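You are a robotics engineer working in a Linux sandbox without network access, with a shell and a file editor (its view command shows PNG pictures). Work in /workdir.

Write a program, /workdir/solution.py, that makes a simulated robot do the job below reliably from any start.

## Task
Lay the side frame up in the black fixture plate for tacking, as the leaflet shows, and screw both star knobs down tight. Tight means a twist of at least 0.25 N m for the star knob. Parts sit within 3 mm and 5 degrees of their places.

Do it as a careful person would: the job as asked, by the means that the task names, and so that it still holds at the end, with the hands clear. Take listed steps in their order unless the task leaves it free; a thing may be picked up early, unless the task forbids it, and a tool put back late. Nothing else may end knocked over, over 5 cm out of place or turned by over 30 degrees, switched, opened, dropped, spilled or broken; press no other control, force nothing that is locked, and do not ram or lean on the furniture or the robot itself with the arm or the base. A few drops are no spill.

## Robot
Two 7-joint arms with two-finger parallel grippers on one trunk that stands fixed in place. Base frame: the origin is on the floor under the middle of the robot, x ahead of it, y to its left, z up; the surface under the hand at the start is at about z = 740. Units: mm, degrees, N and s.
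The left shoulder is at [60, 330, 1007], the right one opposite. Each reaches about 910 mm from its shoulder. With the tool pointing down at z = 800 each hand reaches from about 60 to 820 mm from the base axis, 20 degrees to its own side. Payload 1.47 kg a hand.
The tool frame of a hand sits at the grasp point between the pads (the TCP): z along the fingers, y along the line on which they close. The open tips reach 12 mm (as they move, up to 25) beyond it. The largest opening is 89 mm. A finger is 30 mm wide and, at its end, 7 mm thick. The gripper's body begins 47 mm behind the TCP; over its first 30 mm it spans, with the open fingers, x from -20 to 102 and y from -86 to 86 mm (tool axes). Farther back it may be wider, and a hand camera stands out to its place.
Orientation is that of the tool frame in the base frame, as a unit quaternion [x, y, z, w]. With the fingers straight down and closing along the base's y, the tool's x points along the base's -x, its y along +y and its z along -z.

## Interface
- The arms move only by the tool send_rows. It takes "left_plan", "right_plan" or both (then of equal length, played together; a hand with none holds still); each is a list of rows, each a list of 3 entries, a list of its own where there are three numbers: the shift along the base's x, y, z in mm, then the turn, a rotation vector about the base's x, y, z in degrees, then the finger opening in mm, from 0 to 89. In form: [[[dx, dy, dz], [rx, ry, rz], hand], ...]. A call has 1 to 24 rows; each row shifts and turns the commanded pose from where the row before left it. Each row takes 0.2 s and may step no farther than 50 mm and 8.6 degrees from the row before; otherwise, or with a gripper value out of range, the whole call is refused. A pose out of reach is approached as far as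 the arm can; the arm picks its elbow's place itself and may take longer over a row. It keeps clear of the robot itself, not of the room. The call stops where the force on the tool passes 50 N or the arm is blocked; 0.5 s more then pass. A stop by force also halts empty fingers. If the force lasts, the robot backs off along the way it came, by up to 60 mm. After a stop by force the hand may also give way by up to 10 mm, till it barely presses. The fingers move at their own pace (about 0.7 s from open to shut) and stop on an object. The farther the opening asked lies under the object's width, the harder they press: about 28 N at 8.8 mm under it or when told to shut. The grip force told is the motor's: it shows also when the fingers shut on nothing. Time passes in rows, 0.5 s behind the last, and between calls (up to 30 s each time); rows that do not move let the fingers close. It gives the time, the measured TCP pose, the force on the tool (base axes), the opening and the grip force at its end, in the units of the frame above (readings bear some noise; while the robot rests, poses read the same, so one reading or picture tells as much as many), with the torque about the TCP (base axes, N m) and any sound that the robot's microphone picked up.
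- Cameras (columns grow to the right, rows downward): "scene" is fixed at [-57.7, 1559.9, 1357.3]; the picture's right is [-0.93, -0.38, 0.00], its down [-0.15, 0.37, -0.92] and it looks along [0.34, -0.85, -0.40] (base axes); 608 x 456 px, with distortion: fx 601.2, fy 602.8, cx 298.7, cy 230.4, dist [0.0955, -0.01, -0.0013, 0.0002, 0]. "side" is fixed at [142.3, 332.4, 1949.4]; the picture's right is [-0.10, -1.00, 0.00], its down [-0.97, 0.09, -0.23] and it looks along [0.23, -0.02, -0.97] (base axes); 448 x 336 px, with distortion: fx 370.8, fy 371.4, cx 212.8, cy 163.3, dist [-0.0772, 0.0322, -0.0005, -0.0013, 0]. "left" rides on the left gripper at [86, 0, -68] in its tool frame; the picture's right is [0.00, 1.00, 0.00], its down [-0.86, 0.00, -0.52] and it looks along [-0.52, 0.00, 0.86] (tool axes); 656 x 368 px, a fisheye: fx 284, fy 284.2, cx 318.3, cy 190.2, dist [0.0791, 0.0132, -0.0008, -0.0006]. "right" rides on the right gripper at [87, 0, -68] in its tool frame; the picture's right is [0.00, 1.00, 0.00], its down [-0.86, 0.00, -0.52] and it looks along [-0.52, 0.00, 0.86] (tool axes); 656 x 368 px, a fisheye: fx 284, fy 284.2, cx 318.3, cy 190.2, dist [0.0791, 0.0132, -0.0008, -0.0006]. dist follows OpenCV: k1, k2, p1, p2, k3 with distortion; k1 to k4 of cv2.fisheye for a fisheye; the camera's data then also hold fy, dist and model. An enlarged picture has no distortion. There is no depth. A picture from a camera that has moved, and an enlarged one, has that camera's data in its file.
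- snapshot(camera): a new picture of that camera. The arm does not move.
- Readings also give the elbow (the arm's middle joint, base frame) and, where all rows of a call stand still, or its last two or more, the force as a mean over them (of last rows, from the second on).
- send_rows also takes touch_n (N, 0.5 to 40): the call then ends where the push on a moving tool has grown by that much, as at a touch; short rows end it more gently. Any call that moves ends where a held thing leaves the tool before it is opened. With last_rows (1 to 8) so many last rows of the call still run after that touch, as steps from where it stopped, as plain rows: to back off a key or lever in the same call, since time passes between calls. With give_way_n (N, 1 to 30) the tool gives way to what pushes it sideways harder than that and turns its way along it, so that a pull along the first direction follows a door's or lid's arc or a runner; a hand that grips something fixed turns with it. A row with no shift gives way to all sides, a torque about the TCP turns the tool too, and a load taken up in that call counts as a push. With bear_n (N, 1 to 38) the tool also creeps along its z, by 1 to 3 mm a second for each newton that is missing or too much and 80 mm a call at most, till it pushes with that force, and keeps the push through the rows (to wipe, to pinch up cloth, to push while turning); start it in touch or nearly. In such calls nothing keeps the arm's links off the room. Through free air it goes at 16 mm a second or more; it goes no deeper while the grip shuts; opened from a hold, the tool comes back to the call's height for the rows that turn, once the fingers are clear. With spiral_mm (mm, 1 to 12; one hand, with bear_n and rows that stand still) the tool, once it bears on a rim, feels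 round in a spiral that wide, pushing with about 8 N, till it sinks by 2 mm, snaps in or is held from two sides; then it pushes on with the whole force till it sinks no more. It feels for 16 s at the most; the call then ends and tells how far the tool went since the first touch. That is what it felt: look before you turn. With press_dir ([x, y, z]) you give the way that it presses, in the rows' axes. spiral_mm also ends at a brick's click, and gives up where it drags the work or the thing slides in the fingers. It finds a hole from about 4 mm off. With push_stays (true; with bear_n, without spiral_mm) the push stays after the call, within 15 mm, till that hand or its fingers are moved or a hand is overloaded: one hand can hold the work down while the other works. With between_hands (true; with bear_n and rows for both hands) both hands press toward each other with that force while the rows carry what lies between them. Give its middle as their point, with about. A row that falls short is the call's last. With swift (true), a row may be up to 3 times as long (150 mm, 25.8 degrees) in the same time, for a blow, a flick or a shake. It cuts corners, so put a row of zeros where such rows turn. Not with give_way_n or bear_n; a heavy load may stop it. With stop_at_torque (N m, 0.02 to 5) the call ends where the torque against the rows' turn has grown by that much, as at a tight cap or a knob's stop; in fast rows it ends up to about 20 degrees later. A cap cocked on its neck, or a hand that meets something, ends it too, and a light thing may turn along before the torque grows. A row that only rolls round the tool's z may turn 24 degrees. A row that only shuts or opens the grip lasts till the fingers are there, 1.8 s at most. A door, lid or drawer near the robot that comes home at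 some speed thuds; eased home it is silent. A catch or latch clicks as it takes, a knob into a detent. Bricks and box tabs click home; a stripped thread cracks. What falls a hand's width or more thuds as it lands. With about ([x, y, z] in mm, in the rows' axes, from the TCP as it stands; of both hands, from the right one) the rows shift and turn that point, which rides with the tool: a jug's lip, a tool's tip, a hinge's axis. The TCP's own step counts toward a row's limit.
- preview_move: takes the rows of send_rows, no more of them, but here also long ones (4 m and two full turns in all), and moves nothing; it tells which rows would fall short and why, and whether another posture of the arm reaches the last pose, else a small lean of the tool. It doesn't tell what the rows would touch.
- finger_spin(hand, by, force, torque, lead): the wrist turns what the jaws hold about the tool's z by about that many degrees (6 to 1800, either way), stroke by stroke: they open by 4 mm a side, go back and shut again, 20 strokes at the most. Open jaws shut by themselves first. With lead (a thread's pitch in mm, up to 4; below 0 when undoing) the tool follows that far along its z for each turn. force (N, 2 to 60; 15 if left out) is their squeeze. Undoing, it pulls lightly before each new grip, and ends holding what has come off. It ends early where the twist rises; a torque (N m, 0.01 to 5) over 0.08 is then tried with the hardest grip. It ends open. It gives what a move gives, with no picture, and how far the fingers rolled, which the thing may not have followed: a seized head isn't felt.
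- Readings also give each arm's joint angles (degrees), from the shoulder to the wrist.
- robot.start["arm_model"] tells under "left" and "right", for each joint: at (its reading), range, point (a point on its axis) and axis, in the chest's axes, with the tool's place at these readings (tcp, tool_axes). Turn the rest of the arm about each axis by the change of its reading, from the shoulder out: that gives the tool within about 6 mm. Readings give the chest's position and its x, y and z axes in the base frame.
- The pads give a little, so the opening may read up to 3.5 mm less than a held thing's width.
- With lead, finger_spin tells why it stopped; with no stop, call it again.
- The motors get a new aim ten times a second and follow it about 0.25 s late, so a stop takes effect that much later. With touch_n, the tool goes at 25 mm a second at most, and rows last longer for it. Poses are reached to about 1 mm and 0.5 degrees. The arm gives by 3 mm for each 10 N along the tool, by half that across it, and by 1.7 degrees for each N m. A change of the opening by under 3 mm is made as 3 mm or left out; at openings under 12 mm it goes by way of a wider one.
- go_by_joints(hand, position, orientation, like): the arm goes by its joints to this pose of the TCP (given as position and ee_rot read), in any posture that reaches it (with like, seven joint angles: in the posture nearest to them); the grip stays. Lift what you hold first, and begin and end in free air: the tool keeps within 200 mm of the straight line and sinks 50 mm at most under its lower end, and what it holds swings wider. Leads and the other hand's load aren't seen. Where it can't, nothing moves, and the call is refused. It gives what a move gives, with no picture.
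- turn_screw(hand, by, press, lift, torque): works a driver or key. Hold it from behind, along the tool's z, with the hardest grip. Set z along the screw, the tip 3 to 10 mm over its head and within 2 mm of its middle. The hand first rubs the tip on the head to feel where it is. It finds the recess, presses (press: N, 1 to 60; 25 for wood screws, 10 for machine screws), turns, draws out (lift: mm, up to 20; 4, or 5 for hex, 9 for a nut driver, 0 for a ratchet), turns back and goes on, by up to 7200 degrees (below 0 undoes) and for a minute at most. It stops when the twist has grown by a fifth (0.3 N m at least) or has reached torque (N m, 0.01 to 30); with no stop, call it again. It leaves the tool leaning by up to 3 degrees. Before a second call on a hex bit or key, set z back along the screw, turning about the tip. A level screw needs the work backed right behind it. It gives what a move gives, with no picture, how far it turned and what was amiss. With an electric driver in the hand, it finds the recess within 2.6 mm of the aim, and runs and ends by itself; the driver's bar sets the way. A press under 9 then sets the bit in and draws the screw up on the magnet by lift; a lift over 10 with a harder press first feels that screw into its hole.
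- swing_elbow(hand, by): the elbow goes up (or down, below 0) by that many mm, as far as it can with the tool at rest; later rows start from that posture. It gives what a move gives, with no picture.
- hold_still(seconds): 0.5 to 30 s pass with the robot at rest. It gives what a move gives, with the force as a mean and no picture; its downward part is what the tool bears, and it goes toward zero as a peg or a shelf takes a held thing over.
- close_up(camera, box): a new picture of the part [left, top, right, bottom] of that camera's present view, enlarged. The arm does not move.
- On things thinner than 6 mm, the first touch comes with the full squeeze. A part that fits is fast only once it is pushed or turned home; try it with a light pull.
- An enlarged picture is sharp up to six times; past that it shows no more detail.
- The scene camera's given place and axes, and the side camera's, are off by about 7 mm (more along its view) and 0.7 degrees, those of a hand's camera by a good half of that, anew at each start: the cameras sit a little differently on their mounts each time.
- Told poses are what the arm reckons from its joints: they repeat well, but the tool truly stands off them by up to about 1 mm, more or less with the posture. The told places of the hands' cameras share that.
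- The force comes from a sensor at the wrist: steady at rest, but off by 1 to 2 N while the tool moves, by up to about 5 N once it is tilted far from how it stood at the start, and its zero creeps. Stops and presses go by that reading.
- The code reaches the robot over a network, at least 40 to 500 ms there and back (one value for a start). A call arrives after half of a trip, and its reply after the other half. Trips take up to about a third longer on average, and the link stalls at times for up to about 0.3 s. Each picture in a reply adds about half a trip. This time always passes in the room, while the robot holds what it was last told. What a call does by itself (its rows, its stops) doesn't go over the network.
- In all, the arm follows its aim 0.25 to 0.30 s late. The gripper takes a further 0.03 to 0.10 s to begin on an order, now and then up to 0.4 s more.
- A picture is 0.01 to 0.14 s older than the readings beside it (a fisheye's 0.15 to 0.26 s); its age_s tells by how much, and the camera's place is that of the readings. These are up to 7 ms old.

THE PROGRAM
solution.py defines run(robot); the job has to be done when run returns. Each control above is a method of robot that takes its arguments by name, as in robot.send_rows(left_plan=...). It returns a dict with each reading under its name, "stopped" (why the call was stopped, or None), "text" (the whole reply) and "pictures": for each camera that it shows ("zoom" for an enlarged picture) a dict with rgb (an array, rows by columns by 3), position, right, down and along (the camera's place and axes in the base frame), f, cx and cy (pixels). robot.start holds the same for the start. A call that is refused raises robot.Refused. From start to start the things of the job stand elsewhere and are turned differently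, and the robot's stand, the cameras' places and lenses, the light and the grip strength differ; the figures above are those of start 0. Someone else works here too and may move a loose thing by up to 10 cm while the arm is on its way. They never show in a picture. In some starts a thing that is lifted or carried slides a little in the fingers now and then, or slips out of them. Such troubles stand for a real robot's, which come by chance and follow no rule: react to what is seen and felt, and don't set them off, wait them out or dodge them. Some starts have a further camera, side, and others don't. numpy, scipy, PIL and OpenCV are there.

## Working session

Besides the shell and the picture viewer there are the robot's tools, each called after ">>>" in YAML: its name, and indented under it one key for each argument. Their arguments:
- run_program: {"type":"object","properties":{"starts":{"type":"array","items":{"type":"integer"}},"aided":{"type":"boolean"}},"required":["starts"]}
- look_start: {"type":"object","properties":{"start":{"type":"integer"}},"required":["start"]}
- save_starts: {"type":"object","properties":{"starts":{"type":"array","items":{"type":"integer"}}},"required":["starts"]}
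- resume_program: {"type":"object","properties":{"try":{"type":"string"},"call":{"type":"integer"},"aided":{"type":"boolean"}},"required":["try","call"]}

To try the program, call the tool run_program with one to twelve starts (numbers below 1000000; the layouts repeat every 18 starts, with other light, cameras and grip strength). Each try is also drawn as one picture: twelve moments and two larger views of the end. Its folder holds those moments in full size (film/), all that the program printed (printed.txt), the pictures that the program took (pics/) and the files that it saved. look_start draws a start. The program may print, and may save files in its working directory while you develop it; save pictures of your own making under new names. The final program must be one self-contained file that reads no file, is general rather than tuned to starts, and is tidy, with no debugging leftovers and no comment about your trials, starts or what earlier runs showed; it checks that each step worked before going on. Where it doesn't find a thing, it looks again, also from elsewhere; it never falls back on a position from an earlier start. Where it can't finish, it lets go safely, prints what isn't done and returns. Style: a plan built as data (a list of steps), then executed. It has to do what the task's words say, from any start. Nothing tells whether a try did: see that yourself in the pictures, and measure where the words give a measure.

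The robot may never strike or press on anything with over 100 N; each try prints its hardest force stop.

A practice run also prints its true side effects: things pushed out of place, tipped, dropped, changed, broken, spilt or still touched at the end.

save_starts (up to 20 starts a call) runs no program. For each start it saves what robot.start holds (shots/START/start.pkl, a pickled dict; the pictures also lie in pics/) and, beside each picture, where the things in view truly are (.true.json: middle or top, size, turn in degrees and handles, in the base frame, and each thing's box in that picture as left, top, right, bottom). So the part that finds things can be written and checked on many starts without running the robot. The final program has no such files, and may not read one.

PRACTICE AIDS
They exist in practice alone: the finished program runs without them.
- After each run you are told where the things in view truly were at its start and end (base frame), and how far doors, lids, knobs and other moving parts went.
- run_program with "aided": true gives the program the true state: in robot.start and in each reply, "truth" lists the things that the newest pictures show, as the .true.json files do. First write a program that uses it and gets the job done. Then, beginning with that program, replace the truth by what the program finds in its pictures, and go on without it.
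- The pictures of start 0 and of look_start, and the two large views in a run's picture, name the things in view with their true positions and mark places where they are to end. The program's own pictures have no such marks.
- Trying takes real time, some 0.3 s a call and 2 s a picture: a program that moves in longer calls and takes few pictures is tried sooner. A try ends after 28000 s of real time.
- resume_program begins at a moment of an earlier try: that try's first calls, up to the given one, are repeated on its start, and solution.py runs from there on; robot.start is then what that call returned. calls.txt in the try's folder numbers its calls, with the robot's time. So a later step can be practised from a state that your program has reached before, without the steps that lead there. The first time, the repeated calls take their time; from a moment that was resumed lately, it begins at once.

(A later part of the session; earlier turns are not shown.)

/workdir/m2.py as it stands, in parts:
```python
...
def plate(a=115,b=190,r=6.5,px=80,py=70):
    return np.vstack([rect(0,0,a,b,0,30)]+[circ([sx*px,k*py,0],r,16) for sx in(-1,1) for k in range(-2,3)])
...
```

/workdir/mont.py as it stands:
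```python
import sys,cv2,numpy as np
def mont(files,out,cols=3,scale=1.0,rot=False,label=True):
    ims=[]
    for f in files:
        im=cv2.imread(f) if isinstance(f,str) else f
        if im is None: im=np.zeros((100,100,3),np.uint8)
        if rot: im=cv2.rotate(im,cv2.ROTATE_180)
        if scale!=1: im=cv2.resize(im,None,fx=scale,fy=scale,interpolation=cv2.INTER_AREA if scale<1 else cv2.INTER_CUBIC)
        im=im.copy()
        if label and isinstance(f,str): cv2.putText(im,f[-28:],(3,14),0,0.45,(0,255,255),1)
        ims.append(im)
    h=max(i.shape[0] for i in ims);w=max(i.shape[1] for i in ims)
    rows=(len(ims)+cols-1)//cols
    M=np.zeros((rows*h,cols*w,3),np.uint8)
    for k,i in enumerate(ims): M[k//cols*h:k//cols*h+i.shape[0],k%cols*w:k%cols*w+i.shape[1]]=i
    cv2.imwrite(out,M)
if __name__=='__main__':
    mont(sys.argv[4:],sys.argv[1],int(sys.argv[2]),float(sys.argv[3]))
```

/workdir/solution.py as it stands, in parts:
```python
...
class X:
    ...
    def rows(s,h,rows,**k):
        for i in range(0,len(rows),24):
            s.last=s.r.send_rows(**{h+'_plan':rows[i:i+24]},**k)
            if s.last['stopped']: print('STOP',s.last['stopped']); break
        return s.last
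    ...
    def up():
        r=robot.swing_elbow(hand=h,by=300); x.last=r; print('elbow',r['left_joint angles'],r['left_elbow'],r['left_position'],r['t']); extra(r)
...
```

View /workdir/tmp/a.png

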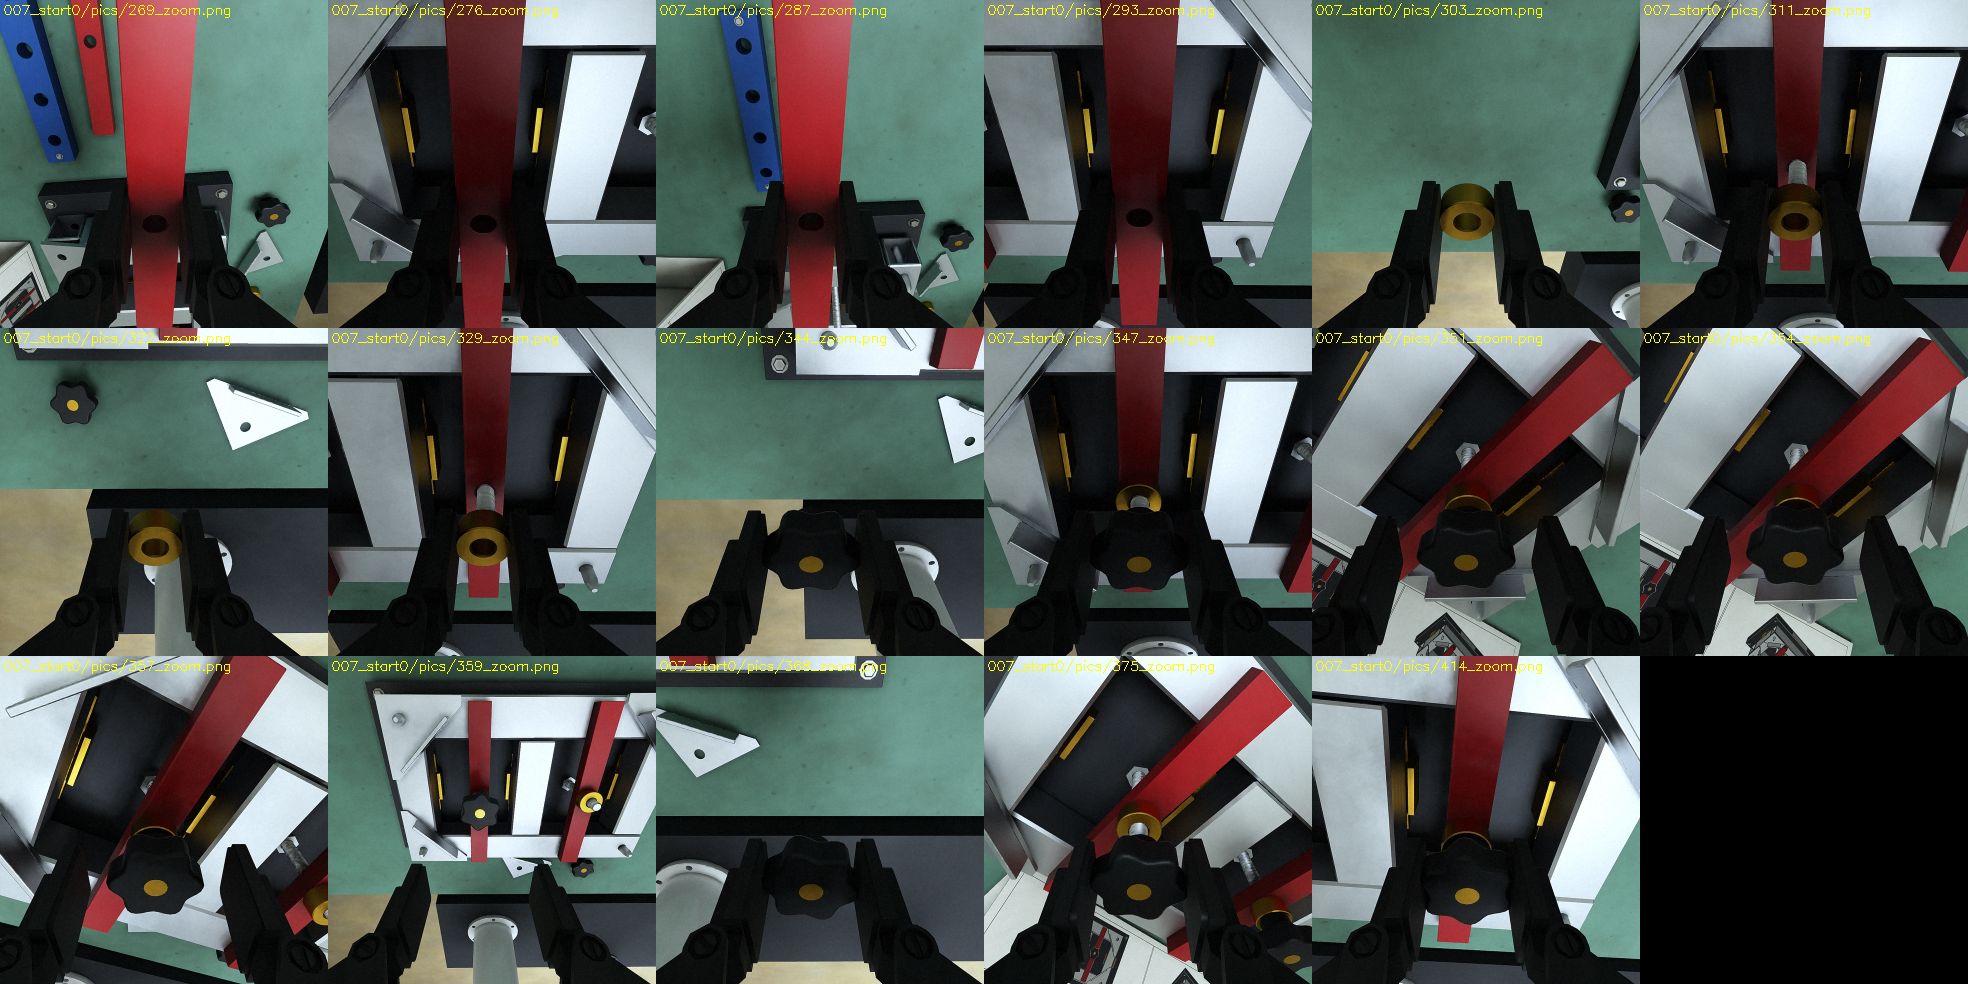

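```bash
mkdir -p /workdir/src; cd /workdir
cat > src/a_geom.py <<'E'
"""Lays the side frame up in the fixture plate and screws both star knobs down.

The hand cameras survey the bench and are calibrated on the plate. Each part is
then looked at closely, gripped, measured in the fingers over its place, felt
home and checked. The left hand places everything; what it cannot take straight
from above is first set down within its reach. Units: mm, degrees, N.
"""
from dataclasses import dataclass, field
from itertools import product

import cv2
import numpy as np
from scipy import ndimage
from scipy.optimize import least_squares
from scipy.spatial.transform import Rotation

BENCH = 740.0
PLATE_TOP = BENCH + 25.0


class Trouble(Exception):
    """A step did not work; it may be tried again."""


# ---------------------------------------------------------------- geometry

def frame(x=0.0, y=0.0, z=0.0, yaw=0.0, pitch=0.0, roll=0.0):
    """A 4 x 4 pose: turned about x, then y, then z, then shifted."""
    pose = np.eye(4)
    if yaw or pitch or roll:
        pose[:3, :3] = Rotation.from_euler("ZYX", [yaw, pitch, roll], degrees=True).as_matrix()
    pose[:3, 3] = x, y, z
    return pose


def nudge(six):
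    """The pose given by a shift and a rotation vector."""
    pose = np.eye(4)
    pose[:3, :3] = Rotation.from_rotvec(six[3:], degrees=True).as_matrix()
    pose[:3, 3] = six[:3]
    return pose


def turn_of(matrix):
    return Rotation.from_matrix(matrix[:3, :3]).as_rotvec(degrees=True)


def apply(pose, points):
    return np.asarray(points, float) @ pose[:3, :3].T + pose[:3, 3]


def raised(pose, height):
    return frame(z=height) @ pose


def heading(pose):
    """The turn about the vertical, read from the pose's y axis."""
    return np.degrees(np.arctan2(-pose[0, 1], pose[1, 1]))


def lean(pose):
    """The angle between the pose's z axis and the vertical, up or down."""
    return np.degrees(np.arccos(min(1.0, abs(pose[2, 2]))))


def wrap(angle, period=360.0):
    return (angle + period / 2) % period - period / 2


def apart(a, b):
    """The level distance between two poses."""
    return np.linalg.norm(a[:2, 3] - b[:2, 3])


inverse = np.linalg.inv
DOWN = frame(pitch=180)


def pointing_down(x, y, z, yaw, tilt=0.0):
    """A tool pose; a positive tilt lifts the camera and turns its view downward."""
    return frame(x, y, z, yaw) @ DOWN @ frame(pitch=tilt)


E
cat > src/d_kin.py <<'E'
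# ---------------------------------------------------------------- arms

class Chain:
    """An arm's kinematics, solved with the elbow straight up."""

    def __init__(self, start, side):
        model = start["arm_model"][side]
        chest = frame(*start["chest position"])
        self.at = np.array(model["at"])
        self.points = apply(chest, model["point"])
        self.axes = np.array(model["axis"]) / np.linalg.norm(model["axis"], axis=1)[:, None]
        self.limits = np.array(model["range"]) + [[10, -10], [5, -5], [10, -10], [33, -9],
                                                  [60, -60], [105, -50], [17, -17]]
        self.tool = frame(*apply(chest, model["tcp"]))
        self.tool[:3, :3] = Rotation.from_matrix(np.transpose(model["tool_axes"])).as_matrix()
        self.shoulder = self.points[0]
        self.sense = 1 if side == "left" else -1

    def forward(self, joints):
        """The tool's pose and the Jacobian (mm and radians)."""
        turns = Rotation.from_rotvec(self.axes * (joints - self.at)[:, None], degrees=True).as_matrix()
        rot, shift, axes, points = np.eye(3), np.zeros(3), [], []
        for turn, axis, point in zip(turns, self.axes, self.points):
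            axes.append(rot @ axis)
            points.append(rot @ point + shift)
            rot = rot @ turn
            shift = points[-1] - rot @ point
        pose = frame(*(rot @ self.tool[:3, 3] + shift))
        pose[:3, :3] = rot @ self.tool[:3, :3]
        return pose, np.c_[np.cross(axes, pose[:3, 3] - points), axes].T

    def polar(self, pose):
        """Bearing and distance from the shoulder."""
        x, y = pose[:2, 3] - self.shoulder[:2]
        return np.degrees(np.arctan2(y, x)), np.hypot(x, y)

    def around(self, bearing, distance):
        return self.shoulder[:2] + distance * frame(yaw=bearing)[:2, 0]

    def roll_for(self, pose):
        """About the last joint's angle at this pose."""
        return wrap(self.sense * (heading(pose) - self.polar(pose)[0]) - 180)

    def solve(self, pose):
        """Joint angles that reach the pose well within their ranges, or None."""
        if np.linalg.norm(apply(pose, [0, 0, -247]) - self.shoulder) > 725:
            return None
        joints = np.array([-self.sense * self.polar(pose)[0], 0, 0, 110, 0, 60, self.roll_for(pose)])
        free = [0, 1, 3, 4, 5, 6]
        scale = np.array([1, 1, 1, 300, 300, 300.0])
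        for _ in range(25):
            now, jacobian = self.forward(joints)
            error = np.r_[pose[:3, 3] - now[:3, 3], np.radians(turn_of(pose @ inverse(now)))] * scale
            if np.linalg.norm(error) < 0.5:
                within = (joints >= self.limits[:, 0]) & (joints <= self.limits[:, 1])
                return joints if within.all() else None
            jacobian = jacobian[:, free] * scale[:, None]
            step = np.degrees(np.linalg.solve(jacobian.T @ jacobian + 50 * np.eye(6), jacobian.T @ error))
            joints[free] += step * min(1, 25 / max(np.abs(step).max(), 1e-9))
        return None

    def arc(self, start, goal, roll, pull=0.0):
        """Poses round the shoulder from start to goal, turning the way the last joint allows."""
        (bearing0, distance0), (bearing1, distance1) = self.polar(start), self.polar(goal)
        expected = bearing1 - bearing0 + self.sense * (self.roll_for(goal) - roll)
        yaw = expected + wrap(heading(goal) - heading(start) - expected)
        rest = turn_of(inverse(frame(yaw=yaw) @ start) @ goal)
        length = np.hypot(np.radians(bearing1 - bearing0) * max(distance0, distance1),
                          abs(distance1 - distance0) + np.pi * pull)
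        length = np.hypot(length, goal[2, 3] - start[2, 3])
        count = int(max(length / 48, np.hypot(yaw, np.linalg.norm(rest)) / 8.2)) + 1
        poses = []
        for t in np.linspace(0, 1, count + 1)[1:]:
            pose = frame(yaw=yaw * t) @ start @ nudge(np.r_[0, 0, 0, rest * t])
            pose[:2, 3] = self.around(bearing0 + (bearing1 - bearing0) * t,
                                      distance0 + (distance1 - distance0) * t - pull * np.sin(np.pi * t))
            pose[2, 3] = start[2, 3] + (goal[2, 3] - start[2, 3]) * t
            poses.append(pose)
        return poses


E
cat > x5.py <<'E'
import pickle
def run(robot):
    S=robot.start; last=dict(S); log=[]
    ch={s:Chain(S,s) for s in('left','right')}
    def pose(s):
        p=frame(*last[s+'_position']); p[:3,:3]=Rotation.from_quat(last[s+'_ee_rot']).as_matrix(); return p
    def go(s,goal,op=89):
        p=pose(s); rows=[]
        for q in ch[s].arc(p,goal,last[s+'_joint angles'][6]):
            rows.append([list(q[:3,3]-p[:3,3]),list(turn_of(q@inverse(p))),op]); p=q
        for i in range(0,len(rows),24):
            r=robot.send_rows(**{s+'_plan':rows[i:i+24]}); last.update(r)
            if r['stopped']: print(r['stopped'])
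        print(s,np.round(goal[:3,3]),np.round(pose(s)[:3,3]-goal[:3,3],1),last[s+'_joint angles'],np.round(ch[s].solve(goal)) if ch[s].solve(goal) is not None else None,last['t'])
    def cam(s,x,y,z,twist=180,tilt=31):
        b=ch[s].polar(frame(x,y))[0]
        T=pointing_down(0,0,0,b+twist,tilt); T[:3,3]=np.array([x,y,z])-T[:3,:3]@[86,0,-68]
        go(s,T)
        log.append((s,pose(s),robot.close_up(camera=s,box=[144,0,512,368])['pictures']['zoom']))
    def reset(s):
        p=pose(s); r=robot.go_by_joints(hand=s,position=list(p[:3,3]),orientation=list(Rotation.from_matrix(p[:3,:3]).as_quat()),like=list(ch[s].solve(p))); last.update(r); print('reset',r[s+'_joint angles'],r['t'],r['stopped'])
    go('left',pointing_down(330,620,1080,130))
    cam('right',500,-330,1160,240); cam('right',520,-40,1160,180); cam('right',420,60,1130,120,20)
    go('right',pointing_down(250,-600,1100,-230))
    cam('left',500,680,1160,120)
    cam('left',560,400,1160,180); reset('left')
    cam('left',400,280,1130,270,20)
    cam('left',450,80,1130,150,20)
    cam('left',440,200,1130,60,20)
    for l in log: l[2]['rgb']=cv2.imencode('.png',l[2]['rgb'])[1]
    pickle.dump(log,open('log.pkl','wb'))
E
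cat src/a_geom.py src/d_kin.py x5.py > solution.py
```

```text
(no output)
```

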